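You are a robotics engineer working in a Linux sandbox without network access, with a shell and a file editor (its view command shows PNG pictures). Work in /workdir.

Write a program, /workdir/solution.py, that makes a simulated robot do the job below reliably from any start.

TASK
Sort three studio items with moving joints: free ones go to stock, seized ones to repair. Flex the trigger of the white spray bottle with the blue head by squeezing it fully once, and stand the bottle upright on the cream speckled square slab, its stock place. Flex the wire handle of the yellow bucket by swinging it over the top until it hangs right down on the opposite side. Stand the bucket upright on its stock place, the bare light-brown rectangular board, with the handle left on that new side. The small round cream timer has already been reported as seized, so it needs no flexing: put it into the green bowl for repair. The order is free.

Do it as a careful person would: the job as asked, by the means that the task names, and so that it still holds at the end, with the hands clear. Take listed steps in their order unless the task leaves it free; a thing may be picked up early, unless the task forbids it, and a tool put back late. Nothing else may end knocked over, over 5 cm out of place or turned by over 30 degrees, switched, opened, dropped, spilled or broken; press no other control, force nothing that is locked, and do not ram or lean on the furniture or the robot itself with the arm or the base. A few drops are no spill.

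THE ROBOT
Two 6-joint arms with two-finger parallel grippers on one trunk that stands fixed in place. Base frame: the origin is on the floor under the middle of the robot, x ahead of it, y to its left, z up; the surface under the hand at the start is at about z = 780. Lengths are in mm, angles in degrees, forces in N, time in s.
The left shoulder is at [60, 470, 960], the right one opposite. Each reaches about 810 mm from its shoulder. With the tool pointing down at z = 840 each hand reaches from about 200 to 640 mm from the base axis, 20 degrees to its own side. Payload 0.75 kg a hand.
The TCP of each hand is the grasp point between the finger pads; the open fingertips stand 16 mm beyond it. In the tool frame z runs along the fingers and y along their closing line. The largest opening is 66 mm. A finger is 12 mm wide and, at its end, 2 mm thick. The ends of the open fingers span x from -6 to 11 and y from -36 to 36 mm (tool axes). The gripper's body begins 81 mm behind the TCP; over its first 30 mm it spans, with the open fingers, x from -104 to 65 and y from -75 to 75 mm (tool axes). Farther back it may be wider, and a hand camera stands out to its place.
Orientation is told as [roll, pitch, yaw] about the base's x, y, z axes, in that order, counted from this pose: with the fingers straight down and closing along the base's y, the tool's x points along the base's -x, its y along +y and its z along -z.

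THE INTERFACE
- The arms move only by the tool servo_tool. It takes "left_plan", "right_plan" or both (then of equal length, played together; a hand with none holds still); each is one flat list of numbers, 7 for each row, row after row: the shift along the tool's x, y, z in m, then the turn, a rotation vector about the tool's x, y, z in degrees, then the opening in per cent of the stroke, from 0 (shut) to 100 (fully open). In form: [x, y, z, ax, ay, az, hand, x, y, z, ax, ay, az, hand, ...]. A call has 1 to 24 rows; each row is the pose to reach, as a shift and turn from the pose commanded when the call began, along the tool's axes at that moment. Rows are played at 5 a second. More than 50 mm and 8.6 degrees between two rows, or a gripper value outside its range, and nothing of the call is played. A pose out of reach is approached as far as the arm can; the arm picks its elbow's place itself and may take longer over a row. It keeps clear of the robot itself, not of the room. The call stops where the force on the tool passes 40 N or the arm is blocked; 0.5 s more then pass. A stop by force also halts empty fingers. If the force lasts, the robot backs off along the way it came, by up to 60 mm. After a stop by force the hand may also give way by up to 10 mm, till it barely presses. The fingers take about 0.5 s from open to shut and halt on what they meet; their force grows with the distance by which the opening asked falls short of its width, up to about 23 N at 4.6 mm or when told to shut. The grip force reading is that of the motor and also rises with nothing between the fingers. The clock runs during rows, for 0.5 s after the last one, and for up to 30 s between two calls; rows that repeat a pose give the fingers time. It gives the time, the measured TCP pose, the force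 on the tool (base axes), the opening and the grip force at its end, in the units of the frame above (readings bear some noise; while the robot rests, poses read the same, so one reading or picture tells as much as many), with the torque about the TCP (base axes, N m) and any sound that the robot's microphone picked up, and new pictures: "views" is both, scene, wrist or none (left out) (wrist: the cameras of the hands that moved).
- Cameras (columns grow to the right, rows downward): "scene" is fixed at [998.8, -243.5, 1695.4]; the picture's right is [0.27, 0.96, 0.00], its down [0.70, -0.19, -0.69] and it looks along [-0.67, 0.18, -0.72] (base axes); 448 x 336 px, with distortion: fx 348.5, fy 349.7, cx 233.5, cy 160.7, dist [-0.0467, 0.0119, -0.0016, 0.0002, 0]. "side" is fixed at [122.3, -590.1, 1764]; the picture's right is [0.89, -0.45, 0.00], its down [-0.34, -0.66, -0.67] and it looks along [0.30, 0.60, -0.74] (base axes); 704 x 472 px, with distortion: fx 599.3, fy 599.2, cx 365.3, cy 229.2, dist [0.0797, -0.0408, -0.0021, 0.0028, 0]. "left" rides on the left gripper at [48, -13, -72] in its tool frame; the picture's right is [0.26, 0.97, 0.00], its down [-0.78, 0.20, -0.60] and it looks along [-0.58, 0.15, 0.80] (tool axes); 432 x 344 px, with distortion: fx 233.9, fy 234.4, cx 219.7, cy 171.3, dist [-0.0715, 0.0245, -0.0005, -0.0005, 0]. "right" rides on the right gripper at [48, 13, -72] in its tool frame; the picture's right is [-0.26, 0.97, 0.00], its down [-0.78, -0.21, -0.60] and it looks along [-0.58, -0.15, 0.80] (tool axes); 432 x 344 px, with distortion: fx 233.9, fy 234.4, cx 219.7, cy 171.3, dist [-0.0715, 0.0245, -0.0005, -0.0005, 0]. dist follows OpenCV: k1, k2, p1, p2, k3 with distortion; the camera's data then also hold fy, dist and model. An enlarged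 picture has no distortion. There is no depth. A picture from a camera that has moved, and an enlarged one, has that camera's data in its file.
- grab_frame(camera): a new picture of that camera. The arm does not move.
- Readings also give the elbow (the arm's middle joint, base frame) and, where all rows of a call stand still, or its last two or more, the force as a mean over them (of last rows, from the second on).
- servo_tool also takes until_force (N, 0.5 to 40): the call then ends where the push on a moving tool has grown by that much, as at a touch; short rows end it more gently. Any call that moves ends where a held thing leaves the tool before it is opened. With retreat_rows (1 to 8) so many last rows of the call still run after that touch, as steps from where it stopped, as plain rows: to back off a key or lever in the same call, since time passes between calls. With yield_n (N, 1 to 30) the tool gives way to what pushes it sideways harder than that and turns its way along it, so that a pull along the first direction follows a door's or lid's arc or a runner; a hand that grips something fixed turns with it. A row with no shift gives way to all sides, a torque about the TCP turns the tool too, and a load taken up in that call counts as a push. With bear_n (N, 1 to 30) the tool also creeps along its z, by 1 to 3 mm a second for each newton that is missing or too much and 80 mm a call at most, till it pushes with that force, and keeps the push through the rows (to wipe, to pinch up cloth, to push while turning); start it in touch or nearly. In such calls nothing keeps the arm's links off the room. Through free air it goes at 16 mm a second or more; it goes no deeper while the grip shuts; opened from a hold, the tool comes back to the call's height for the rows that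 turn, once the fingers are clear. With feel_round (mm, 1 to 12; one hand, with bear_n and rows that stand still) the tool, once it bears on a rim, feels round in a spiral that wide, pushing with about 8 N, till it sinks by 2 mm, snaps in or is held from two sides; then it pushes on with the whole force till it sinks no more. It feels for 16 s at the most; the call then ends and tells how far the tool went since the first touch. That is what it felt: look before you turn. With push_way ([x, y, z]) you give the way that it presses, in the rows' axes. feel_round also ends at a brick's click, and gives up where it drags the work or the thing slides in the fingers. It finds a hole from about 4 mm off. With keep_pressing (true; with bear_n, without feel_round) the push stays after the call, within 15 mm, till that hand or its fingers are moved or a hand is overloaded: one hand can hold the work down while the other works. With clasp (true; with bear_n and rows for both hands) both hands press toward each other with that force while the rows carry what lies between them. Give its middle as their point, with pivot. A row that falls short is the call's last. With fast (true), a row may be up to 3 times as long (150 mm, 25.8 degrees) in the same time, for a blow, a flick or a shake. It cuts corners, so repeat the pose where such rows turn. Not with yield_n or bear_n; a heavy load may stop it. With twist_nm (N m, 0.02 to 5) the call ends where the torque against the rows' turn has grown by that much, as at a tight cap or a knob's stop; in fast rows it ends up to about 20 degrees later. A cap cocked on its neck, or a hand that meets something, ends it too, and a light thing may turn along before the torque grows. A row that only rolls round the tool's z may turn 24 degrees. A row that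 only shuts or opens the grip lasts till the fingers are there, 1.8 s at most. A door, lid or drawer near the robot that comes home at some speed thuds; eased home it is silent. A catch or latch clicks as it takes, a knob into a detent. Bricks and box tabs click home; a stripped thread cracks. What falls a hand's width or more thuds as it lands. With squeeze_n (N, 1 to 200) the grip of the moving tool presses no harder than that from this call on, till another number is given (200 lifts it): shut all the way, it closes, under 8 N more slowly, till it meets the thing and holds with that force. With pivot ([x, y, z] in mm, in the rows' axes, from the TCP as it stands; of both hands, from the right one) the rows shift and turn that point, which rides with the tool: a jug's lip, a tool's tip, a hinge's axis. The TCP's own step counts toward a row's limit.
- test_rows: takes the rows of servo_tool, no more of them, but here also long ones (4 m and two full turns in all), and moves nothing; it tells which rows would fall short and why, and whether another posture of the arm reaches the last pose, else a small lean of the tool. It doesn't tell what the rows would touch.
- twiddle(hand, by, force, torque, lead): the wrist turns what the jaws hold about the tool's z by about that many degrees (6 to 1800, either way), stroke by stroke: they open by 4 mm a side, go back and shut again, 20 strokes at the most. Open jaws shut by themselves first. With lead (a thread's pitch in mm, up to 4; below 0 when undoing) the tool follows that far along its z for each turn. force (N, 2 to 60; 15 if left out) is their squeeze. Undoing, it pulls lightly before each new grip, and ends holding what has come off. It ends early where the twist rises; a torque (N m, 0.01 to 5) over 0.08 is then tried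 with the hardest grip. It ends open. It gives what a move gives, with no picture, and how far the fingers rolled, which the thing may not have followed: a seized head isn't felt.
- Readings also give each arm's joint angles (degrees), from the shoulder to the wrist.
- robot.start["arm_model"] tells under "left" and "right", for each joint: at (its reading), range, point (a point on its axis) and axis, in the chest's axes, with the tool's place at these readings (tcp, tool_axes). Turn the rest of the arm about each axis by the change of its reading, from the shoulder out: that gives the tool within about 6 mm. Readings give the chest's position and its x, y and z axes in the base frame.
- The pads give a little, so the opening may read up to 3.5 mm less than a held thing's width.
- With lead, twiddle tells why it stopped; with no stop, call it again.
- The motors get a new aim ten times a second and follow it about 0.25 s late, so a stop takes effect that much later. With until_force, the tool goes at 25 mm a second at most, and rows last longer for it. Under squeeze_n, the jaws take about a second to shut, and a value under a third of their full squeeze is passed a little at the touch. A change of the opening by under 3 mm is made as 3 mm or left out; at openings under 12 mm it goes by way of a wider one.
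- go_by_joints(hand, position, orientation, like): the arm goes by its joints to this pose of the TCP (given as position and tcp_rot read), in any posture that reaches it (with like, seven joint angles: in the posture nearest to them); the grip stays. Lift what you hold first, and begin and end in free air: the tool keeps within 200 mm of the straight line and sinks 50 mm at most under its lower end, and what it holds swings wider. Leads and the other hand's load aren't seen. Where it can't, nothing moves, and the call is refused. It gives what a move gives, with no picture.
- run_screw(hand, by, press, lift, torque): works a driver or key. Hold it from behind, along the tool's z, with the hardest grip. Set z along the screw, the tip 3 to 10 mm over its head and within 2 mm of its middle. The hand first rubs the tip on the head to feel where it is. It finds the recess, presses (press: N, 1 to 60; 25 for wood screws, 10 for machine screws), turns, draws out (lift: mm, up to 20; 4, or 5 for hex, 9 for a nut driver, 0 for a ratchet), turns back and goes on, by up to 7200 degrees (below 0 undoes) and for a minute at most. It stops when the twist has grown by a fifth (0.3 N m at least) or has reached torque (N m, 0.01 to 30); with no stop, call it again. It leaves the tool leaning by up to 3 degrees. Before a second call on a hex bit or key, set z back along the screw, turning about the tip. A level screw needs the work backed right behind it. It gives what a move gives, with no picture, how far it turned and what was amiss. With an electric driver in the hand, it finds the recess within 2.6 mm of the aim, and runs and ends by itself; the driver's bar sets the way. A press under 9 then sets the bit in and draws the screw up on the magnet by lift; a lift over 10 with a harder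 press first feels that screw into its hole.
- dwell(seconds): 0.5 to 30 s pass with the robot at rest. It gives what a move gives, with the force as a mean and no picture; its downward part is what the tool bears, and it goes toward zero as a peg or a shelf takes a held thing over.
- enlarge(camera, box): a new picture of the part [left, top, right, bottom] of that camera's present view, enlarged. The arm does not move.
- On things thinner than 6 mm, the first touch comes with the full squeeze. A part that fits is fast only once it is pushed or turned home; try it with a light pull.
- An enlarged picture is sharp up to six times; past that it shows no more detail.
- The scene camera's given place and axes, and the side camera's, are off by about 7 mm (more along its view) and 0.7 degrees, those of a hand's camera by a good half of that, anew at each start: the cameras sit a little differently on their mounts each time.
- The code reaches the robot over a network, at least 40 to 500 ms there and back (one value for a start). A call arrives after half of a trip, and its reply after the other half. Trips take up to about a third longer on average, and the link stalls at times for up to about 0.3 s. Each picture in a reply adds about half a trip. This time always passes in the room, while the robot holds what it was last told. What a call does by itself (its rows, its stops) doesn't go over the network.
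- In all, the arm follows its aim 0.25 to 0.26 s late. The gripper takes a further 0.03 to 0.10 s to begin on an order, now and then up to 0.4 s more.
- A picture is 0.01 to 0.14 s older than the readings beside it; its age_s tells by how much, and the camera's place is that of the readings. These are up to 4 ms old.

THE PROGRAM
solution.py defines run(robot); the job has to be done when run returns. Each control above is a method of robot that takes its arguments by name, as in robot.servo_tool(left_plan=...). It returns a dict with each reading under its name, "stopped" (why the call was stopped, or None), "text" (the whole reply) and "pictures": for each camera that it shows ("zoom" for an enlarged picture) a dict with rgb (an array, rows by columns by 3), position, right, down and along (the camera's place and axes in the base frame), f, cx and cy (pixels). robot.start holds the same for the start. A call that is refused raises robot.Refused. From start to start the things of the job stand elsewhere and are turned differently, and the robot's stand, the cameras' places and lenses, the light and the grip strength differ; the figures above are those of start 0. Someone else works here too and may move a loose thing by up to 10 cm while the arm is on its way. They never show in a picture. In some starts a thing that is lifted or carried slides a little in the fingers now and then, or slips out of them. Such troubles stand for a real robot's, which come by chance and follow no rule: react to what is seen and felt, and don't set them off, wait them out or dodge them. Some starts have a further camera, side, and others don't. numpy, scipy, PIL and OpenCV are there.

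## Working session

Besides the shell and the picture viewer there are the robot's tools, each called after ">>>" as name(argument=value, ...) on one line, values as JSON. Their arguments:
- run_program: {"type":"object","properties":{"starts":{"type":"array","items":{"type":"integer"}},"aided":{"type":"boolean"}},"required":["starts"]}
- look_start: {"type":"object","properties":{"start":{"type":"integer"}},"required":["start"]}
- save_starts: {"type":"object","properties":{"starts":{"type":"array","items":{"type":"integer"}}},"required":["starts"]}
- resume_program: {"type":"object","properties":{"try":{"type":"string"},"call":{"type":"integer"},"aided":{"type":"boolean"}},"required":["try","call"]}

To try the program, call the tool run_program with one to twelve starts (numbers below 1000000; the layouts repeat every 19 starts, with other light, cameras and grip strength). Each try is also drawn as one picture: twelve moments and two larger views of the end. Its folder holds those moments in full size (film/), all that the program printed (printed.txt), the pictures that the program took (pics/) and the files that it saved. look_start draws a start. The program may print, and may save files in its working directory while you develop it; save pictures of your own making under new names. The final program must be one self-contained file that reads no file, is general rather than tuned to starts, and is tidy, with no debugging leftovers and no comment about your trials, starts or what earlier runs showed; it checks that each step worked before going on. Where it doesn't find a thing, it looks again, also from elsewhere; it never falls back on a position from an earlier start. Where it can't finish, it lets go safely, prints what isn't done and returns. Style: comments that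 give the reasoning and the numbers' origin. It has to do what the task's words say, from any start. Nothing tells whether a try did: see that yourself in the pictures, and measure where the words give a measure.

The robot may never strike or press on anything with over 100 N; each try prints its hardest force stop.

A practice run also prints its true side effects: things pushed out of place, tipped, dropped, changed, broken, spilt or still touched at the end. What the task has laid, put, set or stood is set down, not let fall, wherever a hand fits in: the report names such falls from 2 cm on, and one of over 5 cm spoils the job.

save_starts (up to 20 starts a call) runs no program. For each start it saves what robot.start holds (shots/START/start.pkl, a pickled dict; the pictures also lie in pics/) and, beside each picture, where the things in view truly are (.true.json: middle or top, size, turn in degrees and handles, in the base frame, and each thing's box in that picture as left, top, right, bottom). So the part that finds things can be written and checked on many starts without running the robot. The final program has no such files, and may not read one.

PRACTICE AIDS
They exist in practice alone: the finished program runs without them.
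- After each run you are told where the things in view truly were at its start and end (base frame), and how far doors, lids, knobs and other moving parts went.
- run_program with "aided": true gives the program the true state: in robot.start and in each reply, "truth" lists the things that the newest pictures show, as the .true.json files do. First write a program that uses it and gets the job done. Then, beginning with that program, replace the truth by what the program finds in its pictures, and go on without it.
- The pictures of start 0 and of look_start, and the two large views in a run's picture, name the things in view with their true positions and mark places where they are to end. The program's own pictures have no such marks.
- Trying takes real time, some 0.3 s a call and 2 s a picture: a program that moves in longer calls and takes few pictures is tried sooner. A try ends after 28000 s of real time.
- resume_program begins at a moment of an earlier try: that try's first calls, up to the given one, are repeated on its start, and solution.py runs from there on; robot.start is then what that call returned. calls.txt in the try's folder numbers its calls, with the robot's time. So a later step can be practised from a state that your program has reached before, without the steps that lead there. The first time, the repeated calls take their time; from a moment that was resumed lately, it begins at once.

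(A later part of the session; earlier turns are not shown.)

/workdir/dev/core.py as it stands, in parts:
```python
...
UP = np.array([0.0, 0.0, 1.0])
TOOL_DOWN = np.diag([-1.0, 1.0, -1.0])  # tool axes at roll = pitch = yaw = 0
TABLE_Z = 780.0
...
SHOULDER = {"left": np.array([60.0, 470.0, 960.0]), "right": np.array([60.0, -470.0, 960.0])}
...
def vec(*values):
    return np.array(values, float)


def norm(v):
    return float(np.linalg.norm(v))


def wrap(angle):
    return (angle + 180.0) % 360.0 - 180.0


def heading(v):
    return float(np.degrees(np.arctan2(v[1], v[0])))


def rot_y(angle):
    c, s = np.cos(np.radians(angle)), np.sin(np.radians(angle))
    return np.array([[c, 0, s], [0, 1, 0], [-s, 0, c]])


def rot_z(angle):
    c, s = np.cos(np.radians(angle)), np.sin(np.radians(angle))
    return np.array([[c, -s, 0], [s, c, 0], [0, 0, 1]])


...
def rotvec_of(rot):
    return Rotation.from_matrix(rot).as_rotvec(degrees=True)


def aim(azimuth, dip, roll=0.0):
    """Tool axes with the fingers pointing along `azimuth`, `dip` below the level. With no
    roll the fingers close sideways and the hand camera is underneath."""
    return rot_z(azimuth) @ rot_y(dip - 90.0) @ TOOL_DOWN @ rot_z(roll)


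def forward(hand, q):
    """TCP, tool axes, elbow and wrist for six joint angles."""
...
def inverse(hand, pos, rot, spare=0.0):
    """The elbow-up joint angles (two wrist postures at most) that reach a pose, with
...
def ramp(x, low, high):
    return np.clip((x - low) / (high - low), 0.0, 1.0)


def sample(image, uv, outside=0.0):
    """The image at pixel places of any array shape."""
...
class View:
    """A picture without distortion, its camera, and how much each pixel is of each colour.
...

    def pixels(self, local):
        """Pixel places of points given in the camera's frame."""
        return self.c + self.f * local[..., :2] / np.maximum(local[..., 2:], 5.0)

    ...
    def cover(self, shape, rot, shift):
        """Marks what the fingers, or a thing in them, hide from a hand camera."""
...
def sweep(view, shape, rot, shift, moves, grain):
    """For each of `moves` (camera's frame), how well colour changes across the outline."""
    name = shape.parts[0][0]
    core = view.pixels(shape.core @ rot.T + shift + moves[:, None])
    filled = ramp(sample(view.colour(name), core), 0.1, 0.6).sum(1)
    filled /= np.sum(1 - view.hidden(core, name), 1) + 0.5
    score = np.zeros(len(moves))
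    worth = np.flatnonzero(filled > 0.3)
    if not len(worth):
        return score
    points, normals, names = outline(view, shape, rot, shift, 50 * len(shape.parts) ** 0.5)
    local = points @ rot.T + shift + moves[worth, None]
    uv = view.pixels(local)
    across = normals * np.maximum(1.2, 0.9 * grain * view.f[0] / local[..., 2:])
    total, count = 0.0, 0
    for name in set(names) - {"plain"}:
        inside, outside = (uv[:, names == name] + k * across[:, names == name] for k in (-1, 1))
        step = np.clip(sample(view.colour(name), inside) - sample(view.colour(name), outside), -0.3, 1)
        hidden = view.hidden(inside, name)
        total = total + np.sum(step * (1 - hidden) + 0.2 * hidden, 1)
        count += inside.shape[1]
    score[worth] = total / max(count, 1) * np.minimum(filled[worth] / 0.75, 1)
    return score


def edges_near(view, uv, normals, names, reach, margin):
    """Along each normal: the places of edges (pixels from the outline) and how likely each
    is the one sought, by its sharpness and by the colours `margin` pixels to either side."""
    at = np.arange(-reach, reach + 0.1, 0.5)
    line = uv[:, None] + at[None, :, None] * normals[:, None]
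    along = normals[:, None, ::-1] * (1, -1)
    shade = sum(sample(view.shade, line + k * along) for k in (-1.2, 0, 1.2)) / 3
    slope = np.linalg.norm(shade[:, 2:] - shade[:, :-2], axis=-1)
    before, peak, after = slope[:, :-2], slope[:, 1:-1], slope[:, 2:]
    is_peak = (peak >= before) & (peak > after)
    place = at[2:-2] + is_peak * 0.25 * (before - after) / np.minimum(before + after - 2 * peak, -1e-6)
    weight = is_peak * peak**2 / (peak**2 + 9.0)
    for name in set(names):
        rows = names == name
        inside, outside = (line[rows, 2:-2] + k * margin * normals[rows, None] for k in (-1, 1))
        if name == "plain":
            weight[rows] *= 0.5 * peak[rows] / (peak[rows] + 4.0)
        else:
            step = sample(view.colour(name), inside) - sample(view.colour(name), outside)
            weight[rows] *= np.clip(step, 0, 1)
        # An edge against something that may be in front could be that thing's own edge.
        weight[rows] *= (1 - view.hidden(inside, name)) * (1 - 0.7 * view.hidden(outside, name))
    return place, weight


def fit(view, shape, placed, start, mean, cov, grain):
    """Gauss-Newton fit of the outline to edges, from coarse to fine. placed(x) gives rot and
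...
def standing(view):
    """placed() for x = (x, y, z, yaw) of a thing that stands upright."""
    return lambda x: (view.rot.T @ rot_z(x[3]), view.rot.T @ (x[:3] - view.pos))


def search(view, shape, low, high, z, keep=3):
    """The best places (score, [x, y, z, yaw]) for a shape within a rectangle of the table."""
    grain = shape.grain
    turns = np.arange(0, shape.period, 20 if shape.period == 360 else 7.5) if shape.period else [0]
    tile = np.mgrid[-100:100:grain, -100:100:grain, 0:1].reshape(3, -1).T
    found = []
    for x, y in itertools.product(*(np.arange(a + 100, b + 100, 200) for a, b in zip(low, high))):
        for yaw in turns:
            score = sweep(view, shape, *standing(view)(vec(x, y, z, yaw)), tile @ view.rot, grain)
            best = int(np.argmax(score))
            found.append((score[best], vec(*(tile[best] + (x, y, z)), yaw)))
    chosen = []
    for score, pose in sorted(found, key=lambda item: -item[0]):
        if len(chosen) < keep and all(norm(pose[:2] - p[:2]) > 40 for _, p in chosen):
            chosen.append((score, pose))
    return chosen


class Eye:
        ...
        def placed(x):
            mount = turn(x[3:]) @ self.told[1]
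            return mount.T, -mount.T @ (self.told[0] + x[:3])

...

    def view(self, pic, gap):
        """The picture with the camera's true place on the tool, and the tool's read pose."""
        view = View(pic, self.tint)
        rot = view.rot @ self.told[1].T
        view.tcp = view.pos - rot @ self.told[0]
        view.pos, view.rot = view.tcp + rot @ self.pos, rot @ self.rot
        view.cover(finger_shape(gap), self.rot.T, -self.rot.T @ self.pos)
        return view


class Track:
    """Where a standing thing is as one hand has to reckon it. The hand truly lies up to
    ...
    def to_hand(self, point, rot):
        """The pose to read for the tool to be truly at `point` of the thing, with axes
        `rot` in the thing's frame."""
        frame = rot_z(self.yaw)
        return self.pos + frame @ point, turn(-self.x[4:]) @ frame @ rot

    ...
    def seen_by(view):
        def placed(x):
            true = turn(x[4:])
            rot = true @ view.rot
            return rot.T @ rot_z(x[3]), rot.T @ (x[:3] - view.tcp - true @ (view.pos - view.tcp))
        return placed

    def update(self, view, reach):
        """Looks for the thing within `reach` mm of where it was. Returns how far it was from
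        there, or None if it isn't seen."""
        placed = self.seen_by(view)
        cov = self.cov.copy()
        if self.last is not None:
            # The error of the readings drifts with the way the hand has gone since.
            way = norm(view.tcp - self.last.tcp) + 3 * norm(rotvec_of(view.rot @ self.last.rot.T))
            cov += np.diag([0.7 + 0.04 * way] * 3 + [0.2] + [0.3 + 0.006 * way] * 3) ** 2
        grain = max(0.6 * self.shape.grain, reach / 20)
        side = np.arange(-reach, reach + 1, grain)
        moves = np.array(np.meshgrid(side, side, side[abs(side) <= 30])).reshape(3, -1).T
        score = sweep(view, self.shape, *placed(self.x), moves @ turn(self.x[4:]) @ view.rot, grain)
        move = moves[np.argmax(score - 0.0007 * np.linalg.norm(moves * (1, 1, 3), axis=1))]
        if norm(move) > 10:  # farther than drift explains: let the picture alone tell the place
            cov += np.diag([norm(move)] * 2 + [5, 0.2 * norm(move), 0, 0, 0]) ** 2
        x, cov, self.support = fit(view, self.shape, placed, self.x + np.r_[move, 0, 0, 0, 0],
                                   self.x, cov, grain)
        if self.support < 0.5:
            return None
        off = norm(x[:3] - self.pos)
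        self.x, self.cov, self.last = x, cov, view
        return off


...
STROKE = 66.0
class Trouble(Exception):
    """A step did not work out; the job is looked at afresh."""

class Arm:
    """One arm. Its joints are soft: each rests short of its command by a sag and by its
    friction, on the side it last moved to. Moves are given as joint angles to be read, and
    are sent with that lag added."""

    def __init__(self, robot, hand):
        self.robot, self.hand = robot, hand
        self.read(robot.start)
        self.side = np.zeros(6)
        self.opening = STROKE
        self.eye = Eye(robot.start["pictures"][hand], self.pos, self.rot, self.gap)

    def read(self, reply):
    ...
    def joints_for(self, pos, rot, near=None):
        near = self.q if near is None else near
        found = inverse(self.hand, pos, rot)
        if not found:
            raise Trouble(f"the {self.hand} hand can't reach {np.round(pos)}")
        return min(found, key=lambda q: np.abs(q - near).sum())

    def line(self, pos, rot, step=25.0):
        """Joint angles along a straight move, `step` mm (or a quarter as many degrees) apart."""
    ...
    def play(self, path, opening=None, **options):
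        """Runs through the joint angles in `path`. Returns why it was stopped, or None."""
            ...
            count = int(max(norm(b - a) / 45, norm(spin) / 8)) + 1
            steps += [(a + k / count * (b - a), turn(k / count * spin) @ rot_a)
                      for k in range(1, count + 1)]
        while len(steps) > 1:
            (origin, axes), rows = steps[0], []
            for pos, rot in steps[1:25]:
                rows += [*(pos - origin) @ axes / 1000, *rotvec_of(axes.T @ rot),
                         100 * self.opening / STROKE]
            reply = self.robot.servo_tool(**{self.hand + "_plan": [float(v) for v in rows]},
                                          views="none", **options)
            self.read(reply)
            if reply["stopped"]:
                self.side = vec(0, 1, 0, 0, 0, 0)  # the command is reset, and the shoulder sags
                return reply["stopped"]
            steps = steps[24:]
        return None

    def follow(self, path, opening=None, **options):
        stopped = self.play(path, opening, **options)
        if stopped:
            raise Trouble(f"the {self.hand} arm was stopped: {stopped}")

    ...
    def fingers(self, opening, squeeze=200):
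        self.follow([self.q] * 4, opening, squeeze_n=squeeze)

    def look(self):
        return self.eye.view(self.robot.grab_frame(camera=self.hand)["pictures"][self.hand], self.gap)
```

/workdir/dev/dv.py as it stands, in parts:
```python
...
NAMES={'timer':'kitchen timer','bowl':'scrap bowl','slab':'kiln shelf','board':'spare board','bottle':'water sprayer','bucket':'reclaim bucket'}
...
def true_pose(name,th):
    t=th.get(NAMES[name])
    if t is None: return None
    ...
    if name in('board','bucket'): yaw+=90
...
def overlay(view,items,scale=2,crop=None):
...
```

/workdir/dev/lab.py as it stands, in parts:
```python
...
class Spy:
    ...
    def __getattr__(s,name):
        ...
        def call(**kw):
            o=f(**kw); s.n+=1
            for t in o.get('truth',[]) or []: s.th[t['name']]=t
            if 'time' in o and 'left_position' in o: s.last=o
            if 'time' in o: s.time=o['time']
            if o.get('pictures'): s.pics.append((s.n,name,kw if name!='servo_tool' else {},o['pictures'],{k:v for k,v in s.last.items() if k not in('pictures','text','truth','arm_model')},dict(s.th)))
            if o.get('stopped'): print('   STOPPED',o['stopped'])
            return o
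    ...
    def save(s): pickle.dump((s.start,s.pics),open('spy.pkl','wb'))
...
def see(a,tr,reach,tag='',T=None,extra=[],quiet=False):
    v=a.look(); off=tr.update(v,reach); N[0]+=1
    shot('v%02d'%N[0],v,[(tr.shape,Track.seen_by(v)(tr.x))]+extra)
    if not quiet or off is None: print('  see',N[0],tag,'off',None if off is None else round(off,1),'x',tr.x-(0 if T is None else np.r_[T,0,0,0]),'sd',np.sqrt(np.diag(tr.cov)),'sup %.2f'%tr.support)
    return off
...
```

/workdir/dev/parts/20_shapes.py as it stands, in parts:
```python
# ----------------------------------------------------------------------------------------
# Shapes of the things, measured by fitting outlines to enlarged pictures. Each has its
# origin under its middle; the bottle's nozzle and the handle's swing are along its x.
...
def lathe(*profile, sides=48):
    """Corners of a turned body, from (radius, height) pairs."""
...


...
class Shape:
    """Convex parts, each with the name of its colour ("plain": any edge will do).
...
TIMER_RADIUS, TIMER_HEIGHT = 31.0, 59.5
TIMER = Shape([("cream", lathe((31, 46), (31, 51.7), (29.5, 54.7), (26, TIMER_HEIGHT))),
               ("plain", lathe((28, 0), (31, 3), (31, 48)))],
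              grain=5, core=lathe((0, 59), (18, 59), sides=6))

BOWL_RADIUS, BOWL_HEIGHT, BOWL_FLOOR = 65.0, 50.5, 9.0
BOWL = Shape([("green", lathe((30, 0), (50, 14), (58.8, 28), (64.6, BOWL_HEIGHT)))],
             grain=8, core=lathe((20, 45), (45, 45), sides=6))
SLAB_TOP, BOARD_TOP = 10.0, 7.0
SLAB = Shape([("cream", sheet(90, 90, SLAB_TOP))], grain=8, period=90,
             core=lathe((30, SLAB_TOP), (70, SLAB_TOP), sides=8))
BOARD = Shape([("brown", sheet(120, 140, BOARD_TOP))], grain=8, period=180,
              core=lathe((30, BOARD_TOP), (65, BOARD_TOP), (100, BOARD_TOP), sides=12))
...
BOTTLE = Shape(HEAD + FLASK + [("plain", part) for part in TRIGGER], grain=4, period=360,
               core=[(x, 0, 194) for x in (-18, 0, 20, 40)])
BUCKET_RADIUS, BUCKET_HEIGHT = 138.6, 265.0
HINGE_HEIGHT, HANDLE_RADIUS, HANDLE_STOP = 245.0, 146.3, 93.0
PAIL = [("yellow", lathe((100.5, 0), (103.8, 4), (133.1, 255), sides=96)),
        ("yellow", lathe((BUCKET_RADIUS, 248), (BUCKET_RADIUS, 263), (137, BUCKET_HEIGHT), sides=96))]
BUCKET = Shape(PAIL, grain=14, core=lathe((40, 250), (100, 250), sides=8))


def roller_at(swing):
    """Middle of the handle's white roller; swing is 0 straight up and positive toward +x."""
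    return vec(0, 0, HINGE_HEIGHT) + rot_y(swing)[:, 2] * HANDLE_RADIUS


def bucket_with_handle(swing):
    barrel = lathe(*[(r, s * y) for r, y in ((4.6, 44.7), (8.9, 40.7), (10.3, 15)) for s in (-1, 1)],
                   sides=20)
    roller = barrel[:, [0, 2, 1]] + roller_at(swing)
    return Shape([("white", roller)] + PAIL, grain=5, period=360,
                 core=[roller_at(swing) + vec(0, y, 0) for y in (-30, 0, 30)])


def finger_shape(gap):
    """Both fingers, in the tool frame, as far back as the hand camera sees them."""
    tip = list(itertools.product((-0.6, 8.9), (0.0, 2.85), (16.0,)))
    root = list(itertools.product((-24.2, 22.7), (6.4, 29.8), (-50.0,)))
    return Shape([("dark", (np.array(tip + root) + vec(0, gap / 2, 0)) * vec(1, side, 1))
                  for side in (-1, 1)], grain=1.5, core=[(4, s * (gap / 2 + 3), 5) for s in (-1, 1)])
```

View /workdir/dev/m.png

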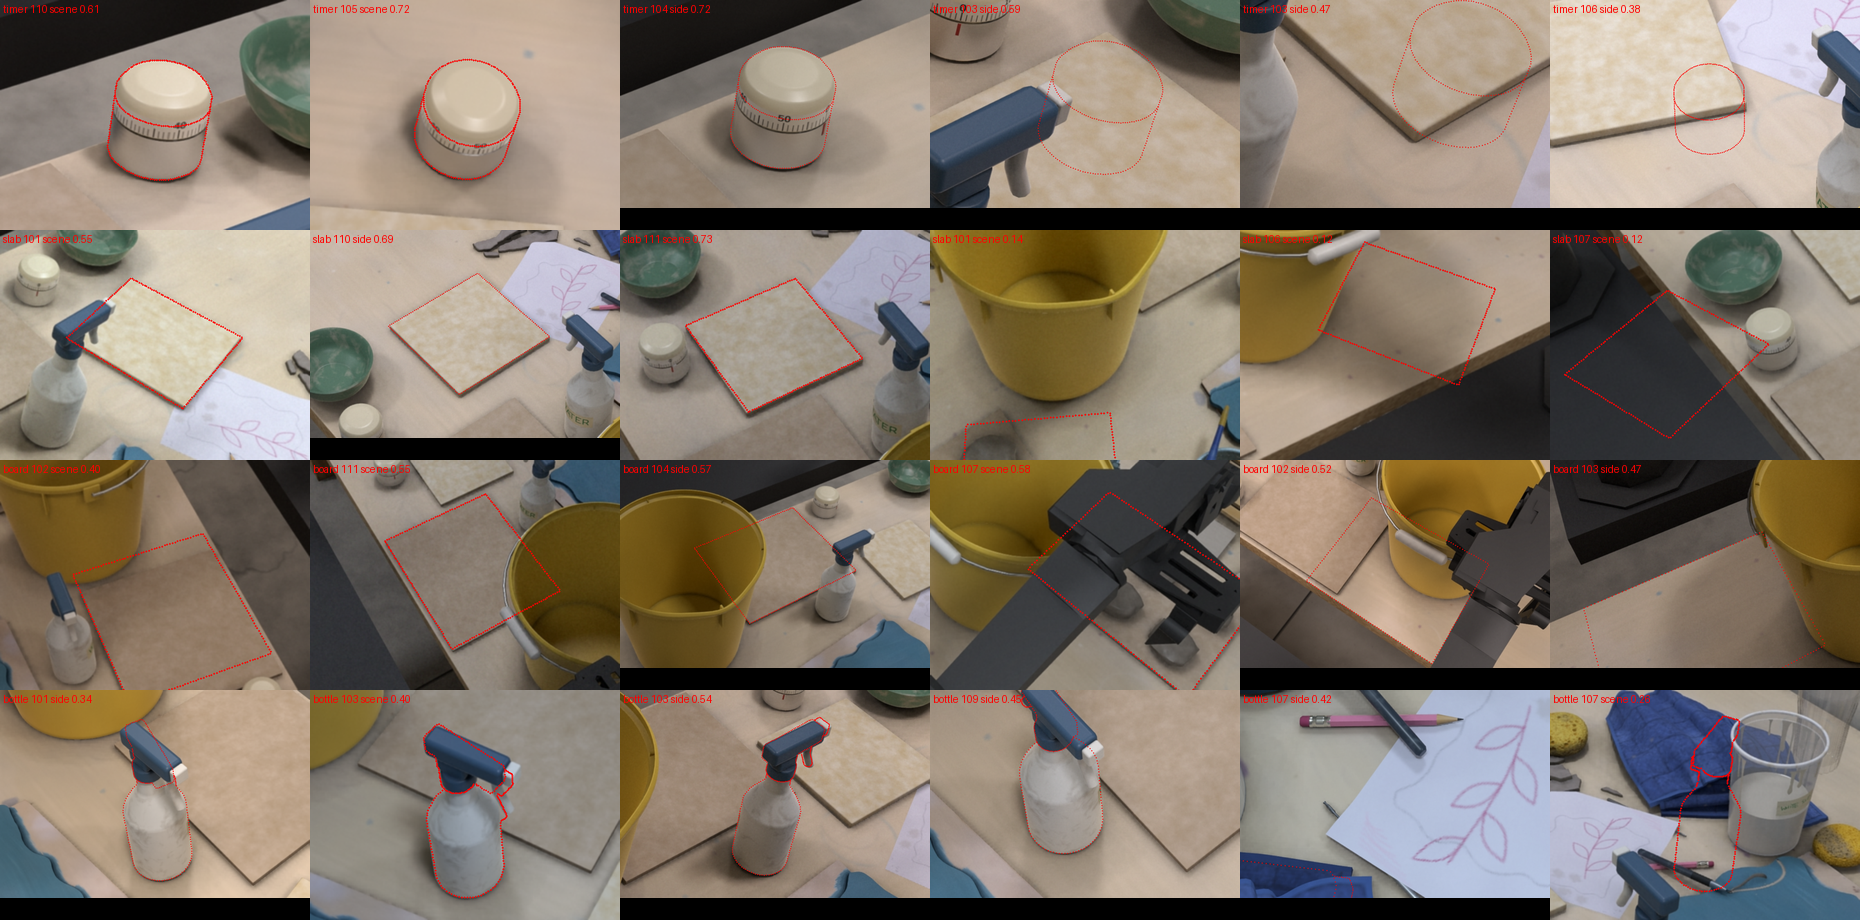

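```bash
cd /workdir/dev; python3 - <<'E'
import re
def sub(f,a,b):
    s=open(f).read(); assert s.count(a)==1,(f,a,s.count(a)); open(f,'w').write(s.replace(a,b))
f='parts/20_shapes.py'
sub(f,'BOWL_FLOOR = 65.0, 50.5, 9.0','BOWL_FLOOR = 65.0, 50.5, 7.0')
s=open(f).read(); a=s.index('def bucket_with_handle'); b=s.index('def finger_shape')
s=s[:a]+'''def bucket_with_handle(swing):
    return Shape([("white", BARREL + roller_at(swing))] + PAIL, grain=5, period=360,
                 core=ROLLER.core + roller_at(swing))


'''+s[b:]
s=s.replace('''BUCKET = Shape(PAIL, grain=14, core=lathe((40, 250), (100, 250), sides=8))
''','''BUCKET = Shape(PAIL, grain=14, core=lathe((40, 250), (100, 250), sides=8))
BARREL = lathe(*[(r, s * y) for r, y in ((4.6, 44.7), (8.9, 40.7), (10.3, 15)) for s in (-1, 1)],
               sides=20)[:, [0, 2, 1]]
ROLLER = Shape([("white", BARREL)], grain=3, period=180, core=[(0, y, 0) for y in (-30, 0, 30)])
''')
open(f,'w').write(s)
f='parts/30_vision.py'
sub(f,'''    def pixels(self, local):''','''    def contrast(self, name, inside, outside):
        """How well the colours at pairs of pixels suit the edge of a thing of that colour."""
        colour = sample(self.colour(name), inside)
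        step = colour - sample(self.colour(name), outside)
        if name == "white":  # the wall and the table are as pale, so shade has to count too
            change = np.linalg.norm(sample(self.shade, inside) - sample(self.shade, outside), axis=-1)
            step = np.maximum(step, 0.7 * colour * ramp(change, 6, 30))
        return step

    def pixels(self, local):''')
sub(f,'''np.clip(sample(view.colour(name), inside) - sample(view.colour(name), outside), -0.3, 1)''','''np.clip(view.contrast(name, inside, outside), -0.3, 1)''')
sub(f,'''            step = sample(view.colour(name), inside) - sample(view.colour(name), outside)
            weight[rows] *= np.clip(step, 0, 1)''','''            weight[rows] *= np.clip(view.contrast(name, inside, outside), 0, 1)''')
s=open(f).read(); a=s.index('def search(')
s=s[:a]+'''def search(view, shape, middle, half, keep=3):
    """The best places (score, [x, y, z, yaw]) for a shape within `half` (x, y) of `middle`.
    An outline is drawn once for each turn and each tile of up to 200 mm, and slid about."""
    grain = shape.grain
    turns = np.arange(0, shape.period, 10 if shape.period == 360 else 7.5) if shape.period else [0]
    counts = np.ceil(vec(*half) / 100)
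    dx, dy = half / counts
    tile = np.mgrid[-dx:dx:grain, -dy:dy:grain, 0:1].reshape(3, -1).T
    found = []
    for i, j in itertools.product(*(np.arange(1 - n, n, 2) for n in counts)):
        centre = middle[:3] + (i * dx, j * dy, 0)
        for yaw in turns:
            score = sweep(view, shape, *standing(view)(vec(*centre, yaw)), tile @ view.rot, grain)
            best = int(np.argmax(score))
            found.append((score[best], vec(*(centre + tile[best]), yaw)))
    chosen = []
    for score, pose in sorted(found, key=lambda item: -item[0]):
        if len(chosen) < keep and all(norm(pose[:2] - p[:2]) > 40 for _, p in chosen):
            chosen.append((score, pose))
    return chosen


'''
open(f,'w').write(s)
f='parts/40_track.py'
sub(f,'''    def view(self, pic, gap):''','''    def view(self, pic, gap, held=None):''')
sub(f,'''        return view


class Track''','''        if held:
            shape, axes, origin = held
            view.cover(shape, self.rot.T @ axes, self.rot.T @ (origin - self.pos))
        return view


class Track''')
sub(f,'if self.support < 0.5:','if self.support < 0.35:')
f='parts/50_arm.py'
sub(f,'''    def look(self):
        return self.eye.view(self.robot.grab_frame(camera=self.hand)["pictures"][self.hand], self.gap)
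''','''    def look(self, held=None):
        """`held`: shape, axes and origin (tool frame) of a thing that blocks the view."""
        pic = self.robot.grab_frame(camera=self.hand)["pictures"][self.hand]
        return self.eye.view(pic, self.gap, held)

    def travel(self, goal, obstacles, opening=None):
        """Goes by the joints to the posture `goal`: directly if that keeps clear, else by way
        of the start's raised shoulder and elbow, where the hand passes over everything."""
        raised = [np.r_[q[0], self.home[1:3], q[3:]] for q in (self.q, goal)]
        paths = [joint_path(self.hand, [self.q, *via, goal])
                 for via in ([], raised[:1], raised[1:], raised)]
        enough = min(50, clearance(self.hand, [self.q, goal], obstacles) - 5)
        self.follow(max(paths, key=lambda p: min(enough, clearance(self.hand, p, obstacles))), opening)
        if np.abs(self.q - goal).max() > 20:
            raise Trouble(f"the {self.hand} arm took another posture")
''')
sub(f,'''        self.side = np.zeros(6)
''','''        self.home = self.q
        self.side = np.zeros(6)
''')
sub(f,'''class Arm:''','''# Points that stand for the open gripper (tool frame): fingertips, finger roots and body.
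GRIPPER = np.array([(4, y, 16) for y in (-36, 36)]
                   + list(itertools.product((-24, 24), (-63, 63), (-50,)))
                   + list(itertools.product((-104, -20, 65), (-75, 0, 75), (-81, -140))), float)
LINK_RADIUS = 45.0


def room_around(points, obstacles):
    """The least distance from points to upright cylinders (x, y, radius, top)."""
    x, y, radius, top = np.reshape(obstacles, (-1, 4)).T[:, :, None]
    beside = np.hypot(points[:, 0] - x, points[:, 1] - y) - radius
    return float(np.maximum(beside, points[:, 2] - top).min(initial=1000.0))


def clearance(hand, path, obstacles):
    """The least distance of gripper and forearm from the obstacles and the table."""
    obstacles = [*obstacles, (0, 0, 1e4, TABLE_Z)]
    frames = [forward(hand, q) for q in path]
    gripper = np.concatenate([GRIPPER @ rot.T + pos for pos, rot, _, _ in frames])
    forearm = np.concatenate([np.linspace(elbow, wrist, 6) for _, _, elbow, wrist in frames])
    return min(room_around(gripper, obstacles), room_around(forearm, obstacles) - LINK_RADIUS)


def joint_path(hand, postures):
    """Steps of 30 mm and 7 degrees at most from each posture to the next."""
    path = []
    for a, b in zip(postures, postures[1:]):
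        frames = [forward(hand, q) for q in np.linspace(a, b, 11)]
        way = sum(max(norm(f[0] - g[0]), 4.3 * norm(rotvec_of(f[1] @ g[1].T)))
                  for f, g in zip(frames, frames[1:]))
        path += list(np.linspace(a, b, int(max(way / 30, np.abs(b - a).max() / 7)) + 2)[1:])
    return path


def postures_for(hand, poses, spare, obstacles):
    """Joint angles for a run of poses, all with the wrist the same way round, or None if
    one is out of reach or within a centimetre of an obstacle."""
    options = []
    for pose in poses:
        options.append(inverse(hand, *pose, spare))
        if not options[-1]:
            return None
    for first in sorted(options[0], key=lambda q: abs(q[3])):
        path = [first]
        for found in options[1:]:
            path += [q for q in found if np.abs(q - path[-1]).max() < 60][:1]
        if len(path) == len(poses) and clearance(hand, path, obstacles) > 10:
            return path
    return None


class Arm:''')
E
cat > parts/60_survey.py <<'E'
# ----------------------------------------------------------------------------------------
# Where the things are
# ----------------------------------------------------------------------------------------

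THINGS = {"timer": TIMER, "bowl": BOWL, "bottle": BOTTLE, "slab": SLAB, "bucket": BUCKET, "board": BOARD}
# Radius and height of an upright cylinder round each thing that an arm could strike.
BULK = {"timer": (TIMER_RADIUS, TIMER_HEIGHT), "bowl": (BOWL_RADIUS, BOWL_FLOOR + TIMER_HEIGHT),
        "bottle": (60.0, 204.0), "bucket": (HANDLE_RADIUS + 5, BUCKET_HEIGHT)}
WORK_MIDDLE, WORK_HALF = vec(450, 0, TABLE_Z), (300, 600)  # the table within the arms' reach
# Quality of a sighting: true ones mostly score over SURE, chance fits under LIKELY.
SURE, LIKELY, FAINT = 0.7, 0.55, 0.4


class Survey:
    """Finds things with the fixed cameras, and with the hands' where those fail. A camera
    places everything up to 35 mm off, but all alike; so each camera's sightings are kept
    apart, and the way from a thing to its goal is taken within one camera."""

    def __init__(self, robot, arms):
        self.robot, self.arms = robot, arms
        pictures = robot.start["pictures"]
        self.tints = {camera: View(pic).tint for camera, pic in pictures.items()}
        self.fixed = [camera for camera in pictures if camera not in arms]
        self.seen = {}

    def place(self, name):
        """[x, y, z, yaw]: the mean of the sightings, with the turn of the best."""
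        poses = list(self.seen[name].values())
        return np.r_[np.mean(poses, axis=0)[:3], poses[0][3]]

    def way(self, name, goal):
        """The level shift that takes one thing onto another."""
        ways = [self.seen[goal][c] - pose for c, pose in self.seen[name].items() if c in self.seen[goal]]
        return np.mean(ways or [self.place(goal) - self.place(name)], axis=0)[:3] * (1, 1, 0)

    def obstacles(self, but=None):
        return [(*self.place(name)[:2], radius, TABLE_Z + height)
                for name, (radius, height) in BULK.items() if name in self.seen and name != but]

    def look(self, camera):
        return View(self.robot.grab_frame(camera=camera)["pictures"][camera], self.tints[camera])

    def close_up(self, camera, view, shape, pose):
        rot, shift = standing(view)(pose)
        uv = view.pixels(np.concatenate([corners for _, corners in shape.parts]) @ rot.T + shift)
        middle = (uv.min(0) + uv.max(0)) / 2
        half = np.maximum(0.65 * np.ptp(uv, axis=0).max(), view.size / 14)
        box = np.r_[np.clip(middle - half, 0, view.size - 20), np.clip(middle + half, 20, view.size)]
        reply = self.robot.enlarge(camera=camera, box=[int(v) for v in box])
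        return View(reply["pictures"]["zoom"], self.tints[camera])

    def sight(self, camera, shape, middle, half):
        """(quality, pose) of the best match in one camera, checked in enlarged pictures."""
        view, best = self.look(camera), (0.0, None)
        for score, pose in search(view, shape, middle, half):
            if score < 0.1 or best[0] > SURE:
                break
            zoom = self.close_up(camera, view, shape, pose)
            score, pose = search(zoom, shape, pose, (30, 30))[0]
            for _ in range(2):  # the second round starts nearer, and so finds the finer edges
                pose, _, support = fit(zoom, shape, standing(zoom), pose, np.r_[pose[:2], middle[2], pose[3]],
                                       np.diag([20, 20, 1, 15]) ** 2, shape.grain)
            best = max(best, ((score + support) / 2, pose), key=lambda item: item[0])
        return best

    def note(self, name, sightings, least):
        """Keeps the best sighting, if it is good enough, and those that agree with it."""
        ranked = sorted(sightings.items(), key=lambda item: -item[1][0])
        quality, best = ranked[0][1]
        if quality < least:
            return False
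        self.seen[name] = {camera: pose for camera, (score, pose) in ranked
                           if score >= FAINT and norm(pose[:2] - best[:2]) < 70}
        return True

    def refresh(self, name, middle=None, half=(120, 120)):
        """Looks again near a place (where the thing was, if none is given); no arm moves."""
        middle = self.place(name) if middle is None else middle
        return self.note(name, {c: self.sight(c, THINGS[name], middle, half) for c in self.fixed}, LIKELY)

    def find(self, name, rise=0.0):
        """Looks everywhere for a thing whose foot is `rise` over the table."""
        where = (THINGS[name], WORK_MIDDLE + rise * UP, WORK_HALF)
        sightings = {camera: self.sight(camera, *where) for camera in self.fixed}
        if self.note(name, sightings, LIKELY):
            return self.place(name)
        for inward, arm in itertools.product((45, 15), self.arms.values()):
            # The start's posture, turned inward and with the camera tipped farther down.
            arm.travel(arm.home + (inward, 0, 0, 0, 10, 0), self.obstacles())
            sightings[arm.hand, inward] = self.sight(arm.hand, *where)
            sightings.update({camera: self.sight(camera, *where) for camera in self.fixed})
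            arm.travel(arm.home, self.obstacles())
            if self.note(name, sightings, LIKELY):
                return self.place(name)
        if not self.note(name, sightings, FAINT):
            raise Trouble(f"the {name} is not to be seen")
        return self.place(name)


E
cat > parts/70_job.py <<'E'
# ----------------------------------------------------------------------------------------
# What the three jobs share. A station is a tool pose (point, axes) in a thing's own frame.
# ----------------------------------------------------------------------------------------

# Degrees kept free at each joint's stop when planning. The widest leaves 30 mm of reach for
# the errors of cameras and readings; narrower ones are taken only if nothing else will do.
SPARES = (12, 7, 3)
CARRY_HEIGHT = 32.0  # clears slab and board when the readings are 10 mm off; a slip falls little


def placed_at(pose, stations):
    frame = rot_z(pose[3])
    return [(pose[:3] + frame @ point, frame @ rot) for point, rot in stations]


def between(a, b, count=6):
    """Poses (x, y, z, yaw) of a thing along a straight carry."""
    return np.linspace(a, np.r_[b[:3], a[3] + wrap(b[3] - a[3])], count)


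class Job:
    """Base of the three jobs: attempt() does what is left to do, or raises Trouble."""

    def __init__(self, arms, survey):
        self.arms, self.survey = arms, survey
        self.arm = None  # the arm that is at work
        self.origin = None  # the pose at which it picked up what it holds

    def arms_by_distance(self, pose):
        return sorted(self.arms.values(), key=lambda arm: norm(pose[:3] - SHOULDER[arm.hand]))

    def set_out(self, arm, posture, opening=STROKE):
        self.arm = arm
        arm.travel(posture, self.survey.obstacles(), opening)

    def watch(self, track, name, reach, held=None):
        if track.update(self.arm.look(held), reach) is None:
            raise Trouble(f"the {name} is no longer where it was")

    def close_in(self, track, name, stations, within, held=None):
        """Goes from station to station, looking again at each. At the last it stays until a
        new picture finds the tool `within` mm of its aim, so the thing is at rest, too."""
        for station in stations[:-1]:
            self.arm.move(*track.to_hand(*station), within=4)
            self.watch(track, name, 18, held)
        for _ in range(4):
            self.arm.move(*track.to_hand(*stations[-1]), step=12, within=within)
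            self.watch(track, name, 12, held)
            off = norm(track.to_hand(*stations[-1])[0] - self.arm.pos)
            if off < 1.3 * within:
                return
        if off > 3 * within:
            raise Trouble(f"the hand does not settle at the {name}")

    def pick_up(self, name, width, height):
        """Shuts the fingers on something `width` wide (the pads give by up to 3.5 mm)."""
        arm = self.arm
        arm.fingers(0)
        if not width - 5 < arm.gap < width + 3:
            raise Trouble(f"the fingers missed the {name}")
        self.origin = (arm.pos, arm.rot, arm.gap)
        self.carry(arm.pos + height * UP, arm.rot, step=8)

    def holds(self):
        return self.origin is not None and abs(self.arm.gap - self.origin[2]) < 6

    def carry(self, pos, rot, step=14):
        self.arm.move(pos, rot, step, within=3)
        if not self.holds():
            raise Trouble("the load has slipped out")

    def set_down(self, level):
        """Lowers the load till it is felt to stand, which should be with the TCP at `level`.
        The arm gives about 3 mm for each newton, so the command must go well below that."""
        arm = self.arm
        # The first centimetre goes unfelt: the joints' friction changes sides there.
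        arm.follow(arm.line(arm.pos - max(8, arm.pos[2] - level - 20) * UP, arm.rot, 6))
        arm.play(arm.line(np.r_[arm.pos[:2], level - 40], arm.rot, 3), until_force=6)
        if arm.pos[2] > level + 15:
            arm.play(arm.line(np.r_[arm.pos[:2], level - 25], arm.rot, 3), until_force=6)
        if arm.pos[2] > level + 15:
            raise Trouble("the load came to rest too high")

    def let_go(self, opening):
        self.origin = None
        self.arm.fingers(opening)
        if self.arm.gap < opening - 5:
            self.arm.fingers(opening)

    def withdraw(self):
        """Draws the fingers straight back, as far as the arm can, and goes home."""
        arm = self.arm
        for back in (90, 60, 30):
            if inverse(arm.hand, arm.pos - back * arm.rot[:, 2], arm.rot):
                arm.move(arm.pos - back * arm.rot[:, 2], arm.rot, step=14)
                break
        arm.travel(arm.home, self.survey.obstacles())
        self.arm = None

    def recover(self):
        """Puts back what is still held and clears the hand away."""
        arm = self.arm
        if arm is None:
            return
        try:
            if self.holds():
                pos, rot, _ = self.origin
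                self.carry(np.r_[arm.pos[:2], max(arm.pos[2], pos[2] + CARRY_HEIGHT)], arm.rot)
                self.carry(np.r_[pos[:2], arm.pos[2]], rot)
                self.set_down(pos[2])
        except Trouble as trouble:
            print(trouble)
        self.let_go(min(STROKE, arm.gap + 14))
        self.withdraw()


E
cat > parts/72_timer.py <<'E'
# ----------------------------------------------------------------------------------------
# The timer: taken from above by its body, below the seized dial
# ----------------------------------------------------------------------------------------

TIMER_GRIP = 36.0  # TCP over its foot: the fingertips then close 20 mm above that
OVER_BOWL = TIMER_GRIP + BOWL_HEIGHT + 28


def from_above(*points):
    return [(vec(*point), aim(0, 90)) for point in points]


class TimerJob(Job):
    title = "timer into the bowl"
    # The camera looks ahead of the fingers, so the first looks are taken from behind.
    approach = from_above((-70, 0, 220), (-30, 0, 145), (0, 0, 105), (0, 0, 86))
    entry = from_above((0, 0, 66), (0, 0, TIMER_GRIP))
    delivery = from_above((-40, 0, OVER_BOWL), (0, 0, OVER_BOWL - 10), (0, 0, TIMER_GRIP + BOWL_FLOOR))

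    def heading_at(self, arm, name, stations, obstacles, spare):
        """The thing's pose with a turn that suits the gripper, and the first posture."""
        place = self.survey.place(name)
        for twist in (0, 25, -25, 50, -50, 80, -80):
            pose = np.r_[place[:3], heading(place[:3] - SHOULDER[arm.hand]) + twist]
            path = postures_for(arm.hand, placed_at(pose, stations), spare, obstacles)
            if path:
                return pose, path[0]
        return None

    def plan(self):
        for spare, arm in itertools.product(SPARES, self.arms_by_distance(self.survey.place("timer"))):
            pick = self.heading_at(arm, "timer", self.approach + self.entry,
                                   self.survey.obstacles(but="timer"), spare)
            drop = self.heading_at(arm, "bowl", self.delivery[:2], self.survey.obstacles(), spare)
            if pick and drop:
                return arm, *pick, drop[0]
        raise Trouble("no arm reaches both timer and bowl")

    def attempt(self):
        self.survey.find("bowl")
        self.survey.find("timer")
        if norm(self.survey.way("timer", "bowl")) < BOWL_RADIUS - TIMER_RADIUS:
            return
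        arm, timer, posture, bowl = self.plan()
        self.set_out(arm, posture)
        track = Track(TIMER, timer)
        self.watch(track, "timer", 60)
        # The timer is only 4 mm narrower than the open fingers.
        self.close_in(track, "timer", self.approach[1:], 1.0)
        arm.move(*track.to_hand(*self.entry[0]), step=8, within=1.2)
        self.watch(track, "timer", 8)
        arm.move(*track.to_hand(*self.entry[1]), step=8)
        self.pick_up("timer", 2 * TIMER_RADIUS, OVER_BOWL - TIMER_GRIP)
        goal = self.deliver(track, bowl[3])
        self.let_go(STROKE)
        self.check(goal)
        self.withdraw()

    def deliver(self, timer, yaw):
        held = (TIMER, TOOL_DOWN, vec(0, 0, TIMER_GRIP))
        for _ in range(3):
            bowl = Track(BOWL, np.r_[timer.pos + self.survey.way("timer", "bowl"), yaw])
            bowl.x[4:] = timer.x[4:]
            self.carry(*bowl.to_hand(*self.delivery[0]))
            try:
                self.watch(bowl, "bowl", 36, held)
                self.close_in(bowl, "bowl", self.delivery[1:2], 3.0, held)
            except Trouble:
                if not self.holds() or not self.survey.refresh("bowl"):
                    raise
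            else:
                self.set_down(bowl.to_hand(*self.delivery[2])[0][2])
                return bowl
        raise Trouble("the hand camera does not find the bowl")

    def check(self, bowl):
        self.arm.move(*bowl.to_hand(*from_above((0, 0, OVER_BOWL))[0]), step=12)
        self.arm.move(*bowl.to_hand(*self.approach[0]))
        timer = Track(TIMER, bowl.x[:4] + (0, 0, BOWL_FLOOR, 0))
        timer.x[4:] = bowl.x[4:]
        view = self.arm.look()
        if (bowl.update(view, 30) is None or timer.update(view, 30) is None
                or norm((timer.pos - bowl.pos)[:2]) > BOWL_RADIUS - TIMER_RADIUS):
            raise Trouble("the timer is not seen in the bowl")
        self.survey.seen.pop("timer")


E
cat > parts/74_bottle.py <<'E'
# ----------------------------------------------------------------------------------------
# The spray bottle: squeezed from the side where it stands, then carried by its neck
# ----------------------------------------------------------------------------------------

NECK_HEIGHT, NECK_WIDTH, NECK_OPENING = 146.0, 30.0, 44.0
# From the collar's back to the trigger is 60 mm at rest and about 51 mm at its stop.
SQUEEZED_GAP = (44.0, 55.0)


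def from_side(azimuth, x, steps):
    """Stations for (distance of the fingertips from the point x, height) pairs. The slight
    dip keeps the wrist up; the camera is underneath and sees head and trigger from below."""
    rot = aim(azimuth, 6)
    return [(vec(x, 0, z) - (16 + away) * rot[:, 2] * (1, 1, 0), rot) for away, z in steps]


def squeeze_stations(azimuth):
    """One finger passes behind the collar, the other before the trigger: high up, where the
    two are nearest. Then they sink, to press the trigger with a longer lever."""
    return (from_side(azimuth, 14.3, [(110, 178), (60, 174), (30, 172), (16, 171), (7, 171)])
            + from_side(azimuth, 15.5, [(-5, 169)]) + from_side(azimuth, 16.5, [(-12, 160)]))


def neck_stations(azimuth):
    return from_side(azimuth, 0, [(110, 165), (60, 152), (24, NECK_HEIGHT), (-12, NECK_HEIGHT)])


class BottleJob(Job):
    title = "spray bottle flexed and on the slab"
    flexed = False

    def squeeze_plan(self, pose):
        obstacles = self.survey.obstacles(but="bottle")
        for spare, arm, azimuth in itertools.product(SPARES[:2], self.arms_by_distance(pose),
                                                     (-88, 88, -82, 82, -94, 94)):
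            path = postures_for(arm.hand, placed_at(pose, squeeze_stations(azimuth)), spare, obstacles)
            if path:
                return arm, azimuth, path[0]
        return None

    def carry_plans(self, pose, goal):
        """Ways to take the bottle by its neck, from any side but the trigger's, to a point."""
        obstacles = self.survey.obstacles(but="bottle")
        if room_around(np.linspace(pose[:3], goal, 12), obstacles) < 45:
            return
        for spare, arm, azimuth in itertools.product(SPARES[:2], self.arms_by_distance(goal),
                                                     (-88, 88, -100, 100, -65, 65, -35, 35, 0)):
            stations = neck_stations(azimuth)
            pick = placed_at(pose, stations)
            if not postures_for(arm.hand, pick, spare, obstacles):
                continue
            for twist in (0, 20, -20, 40, -40, 60, -60):
                end = np.r_[goal, pose[3] + twist]
                way = [placed_at(p, stations)[-1] for p in between(pose, end)]
                path = postures_for(arm.hand, pick + way + placed_at(end, stations[::-1]), spare, obstacles)
                if path:
                    yield arm, azimuth, path[0], end

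    def relay_plan(self, pose, will_do):
        """A carry to a place on the bare board from where the next step can be done."""
        board = self.survey.find("board")
        for x, y in ((40, 60), (0, 0), (-40, 60), (40, -60), (-40, -60)):
            spot = board[:3] + rot_z(board[3] % 180 if board[3] % 180 < 90 else board[3] % 180 - 180) @ (x, y, BOARD_TOP)
            for plan in itertools.islice(self.carry_plans(pose, spot), 12):
                if will_do(plan[-1]):
                    return plan
        raise Trouble("no arm can get at the bottle")

    def attempt(self):
        for _ in range(5):
            slab = self.survey.find("slab")[:3] + SLAB_TOP * UP
            pose = self.survey.find("bottle")
            if norm(self.survey.way("bottle", "slab")) < 90:
                pose = self.survey.find("bottle", SLAB_TOP)
            # Its foot is 34 mm in radius and the slab 90 mm: this leaves 20 mm to the edge.
            if self.flexed and norm(self.survey.way("bottle", "slab")) < 36:
                return
            if not self.flexed:
                plan = self.squeeze_plan(pose)
                if plan:
                    self.squeeze(pose, *plan)
                else:
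                    self.move(pose, "board", *self.relay_plan(pose, self.squeeze_plan))
            else:
                def to_slab(start):
                    return next(self.carry_plans(start, slab), None)
                plan = to_slab(pose)
                if plan:
                    self.move(pose, "slab", *plan)
                else:
                    self.move(pose, "board", *self.relay_plan(pose, to_slab))
            self.withdraw()
        raise Trouble("the bottle is not on the slab")

    def squeeze(self, pose, arm, azimuth, posture):
        stations = squeeze_stations(azimuth)
        self.set_out(arm, posture)
        track = Track(BOTTLE, pose)
        self.watch(track, "bottle", 54)
        self.close_in(track, "bottle", stations[1:-2], 1.0)
        for station in stations[-2:]:
            arm.move(*track.to_hand(*station), step=4, within=2)
        arm.fingers(0)
        arm.fingers(0)
        self.flexed = SQUEEZED_GAP[0] < arm.gap < SQUEEZED_GAP[1]
        self.let_go(STROKE)
        if not self.flexed:
            raise Trouble("the trigger did not go to its stop")
        arm.move(*track.to_hand(*stations[-2]), step=6)

    def move(self, pose, onto, arm, azimuth, posture, end):
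        stations = neck_stations(azimuth)
        self.set_out(arm, posture, NECK_OPENING)
        track = Track(BOTTLE, pose)
        self.watch(track, "bottle", 54)
        self.close_in(track, "bottle", stations[1:-1], 2.0)
        arm.move(*track.to_hand(*stations[-1]), step=8, within=2)
        self.pick_up("bottle", NECK_WIDTH, CARRY_HEIGHT)
        start, beside = track.x[:4].copy(), end[:3] - self.survey.place(onto)[:3]
        for _ in range(3):  # the goal may be moved while the bottle is on its way
            way = self.survey.way("bottle", onto)
            track.x[:4] = start + np.r_[way + beside * (1, 1, 0), end[3] - pose[3]]
            track.x[2] = start[2] + end[2] - pose[2]
            pos, rot = track.to_hand(*stations[-1])
            self.carry(np.r_[pos[:2], arm.pos[2]], rot)
            before = dict(self.survey.seen)
            if not self.survey.refresh(onto) or norm(self.survey.way("bottle", onto) - way) < 20:
                self.survey.seen = before
                break
        self.set_down(pos[2])
        self.let_go(NECK_OPENING)
        self.survey.seen["bottle"] = {"hand": end}


E
cat > parts/76_bucket.py <<'E'
# ----------------------------------------------------------------------------------------
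# The bucket: its handle is raised in the loose fork of the fingers, pinched at the top for
# the carry, and let down on the other side once the bucket stands on the board
# ----------------------------------------------------------------------------------------

ROLLER_WIDTH, FORK_OPENING = 20.6, 30.0
FORK_DEPTH = 16.0  # how far the fingertips reach past the roller's axis


def fork(swing, slant, depth=FORK_DEPTH, tilt=None, along=0.0, ahead=0.0):
    """A station with a finger on either side of the roller. The fingers point at the hinge,
    as for a swing of `tilt`, but lean by `slant` along the roller. `along` shifts them along
    it and `ahead` the way it swings. The middle of a pad lies 4 mm off the TCP."""
    tangent, axis, radial = rot_y(swing if tilt is None else tilt).T
    cos, sin = np.cos(np.radians(slant)), np.sin(np.radians(slant))
    z = sin * axis - cos * radial
    rot = np.stack([np.cross(z, tangent), -tangent, z], 1)
    return roller_at(swing) + along * axis + ahead * tangent + rot @ (-4.15, 0, depth / cos - 16), rot


def raising(side, slant, top_slant):
    """Stations to take the handle from `side` (-1 or 1; 0 if it stands up) to the top: those
    of the approach, those with open fingers and those with the fork narrowed."""
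    if not side:
        return ([fork(0, slant, depth) for depth in (-110, -55, -25)], [fork(0, slant)],
                [fork(0, s) for s in np.linspace(slant, top_slant, 12)])
    # A hanging handle is too near the wall for the fork. One fingertip lifts it past the rim,
    # toward the roller's end, where the wall curves away and leaves 5 mm more room.
    stop, end = side * HANDLE_STOP, -28 * np.sign(slant)
    approach = [fork(stop, slant, -125 * np.cos(np.radians(slant)), side * 60)]
    approach += [fork(stop, slant, depth, side * 90, end, -15 * side) for depth in (-58, -25, -14)]
    lift = [fork(stop, slant, -1, side * 90, end, -15 * side)]
    lift += [fork(side * s, slant, -1, side * 90, end, -23 * side) for s in np.linspace(91, 72, 11)]
    lift += [fork(side * 68, slant, FORK_DEPTH, side * 80, end / 2, -23 * side)]
    arc = [fork(side * 60, slant, FORK_DEPTH, side * 65, 0, -5 * side)]
    arc += [fork(side * 60 * k, top_slant + k * (slant - top_slant)) for k in np.linspace(1, 0, 22)[1:]]
    return approach, lift, arc


def lowering(side, slant):
    """Stations down to 65 degrees, where the lower finger nears the rim; then it slides out
    from under the roller while it sinks on, and the last looks at the hanging handle."""
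    arc = [fork(side * s, slant) for s in np.linspace(0, 65, 20)[1:]]
    out = [fork(side * s, slant, depth) for s, depth in zip(np.linspace(66, 76, 8), np.linspace(12, -16, 8))]
    return arc, out + [fork(side * 76, slant, -35)], fork(side * 85, slant - 15, -60)


def roller_in(view, rot, shift, moves, grain):
    """(score, move): the best of `moves`, in the roller's own frame."""
    score = sweep(view, ROLLER, rot, shift, moves @ rot.T, grain)
    return score.max(), moves[np.argmax(score)]


class BucketJob(Job):
    title = "bucket handle swung over and bucket on the board"
    goal = None  # the heading to which the handle is to hang

    def handle_in(self, view, placed, x):
        """(score, side, yaw) for the roller's best match round a pail; side -1 means that it
        hangs opposite the heading `yaw`, and 0 that it stands up."""
        found = []
        moves = np.mgrid[-8:9:4, 0:1, -8:9:4].reshape(3, -1).T.astype(float)
        for side, yaw in itertools.product((-1, 0), range(0, 360, 3)):
            rot, shift = placed(np.r_[x[:3], yaw, x[4:]])
            shift = shift + rot @ roller_at(side * HANDLE_STOP)
            found.append((roller_in(view, rot, shift, moves, 4)[0], side, yaw))
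        return max(found)

    def find_handle(self, pose):
        """Looks at the bucket from the nearer arm's side, and then with the fixed cameras."""
        arm = self.arms_by_distance(pose)[0]
        for yaw in (0, 25, -25, 50, -50):
            stations = placed_at(np.r_[pose[:3], yaw], raising(-1, -15, 0)[0][:1])
            path = postures_for(arm.hand, stations, SPARES[1], self.survey.obstacles())
            if path:
                self.set_out(arm, path[0])
                track, view = Track(BUCKET, np.r_[pose[:3], yaw]), arm.look()
                if track.update(view, 60) is None:
                    raise Trouble("the bucket is no longer where it was")
                score, side, yaw = self.handle_in(view, Track.seen_by(view), track.x)
                if score > 0.45:
                    return side, yaw
                break
        found = []
        for camera in self.survey.fixed:
            if camera in self.survey.seen["bucket"]:
                seen = self.survey.seen["bucket"][camera]
                zoom = self.survey.close_up(camera, self.survey.look(camera), bucket_with_handle(0), seen)
                found.append(self.handle_in(zoom, standing(zoom), seen))
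        score, side, yaw = max(found, default=(0, 0, 0))
        if score < 0.45:
            raise Trouble("the bucket's handle is not to be seen")
        return side, yaw

    def plan(self, pose, side, board):
        """The arm's reach is short for the board's far side. So the fingers lean along the
        roller, and the bucket is turned a little on the way."""
        obstacles = self.survey.obstacles(but="bucket")
        for spare, arm, half_turn in itertools.product(SPARES, self.arms_by_distance(pose), (0, 180)):
            start = pose + (0, 0, 0, half_turn)
            sign = -1 if half_turn else 1
            goal_side = 1 if abs(wrap(self.goal - start[3])) < 90 else -1
            for top_slant, slant in itertools.product((50, 60), (-15, -35, 15, 35, 55) if side else (20, 40)):
                up = raising(sign * side, slant, top_slant)
                poses = placed_at(start, up[0] + up[1][::4] + up[2][::3] + up[2][-1:])
                if not postures_for(arm.hand, poses, spare, obstacles):
                    continue
                arc, out, last = lowering(goal_side, top_slant)
                for twist in (0, -15, 15, -25, 25, -35, 35, -45, 45):
                    end = np.r_[board[:3] + BOARD_TOP * UP, start[3] + twist]
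                    way = [placed_at(p + np.r_[CARRY_HEIGHT * UP, 0], up[2][-1:])[0] for p in between(start, end)]
                    path = postures_for(arm.hand, poses + way + placed_at(end, arc[::3] + out[::4] + [last]),
                                        spare, obstacles)
                    if path:
                        return arm, path[0], start, sign * side, goal_side, slant, top_slant, twist
        raise Trouble("no arm can take the bucket to the board")

    def attempt(self):
        board = self.survey.place("board") if self.survey.refresh("board") or self.goal is not None else self.survey.find("board")
        pose = self.survey.find("bucket")
        side, yaw = self.find_handle(pose)
        if self.goal is None:
            self.goal = yaw
        if side and abs(wrap(yaw - self.goal)) > 90 and self.on_board():
            if self.arm:
                self.withdraw()
            return
        arm, posture, start, side, goal_side, slant, top_slant, twist = self.plan(np.r_[pose[:3], yaw], side, board)
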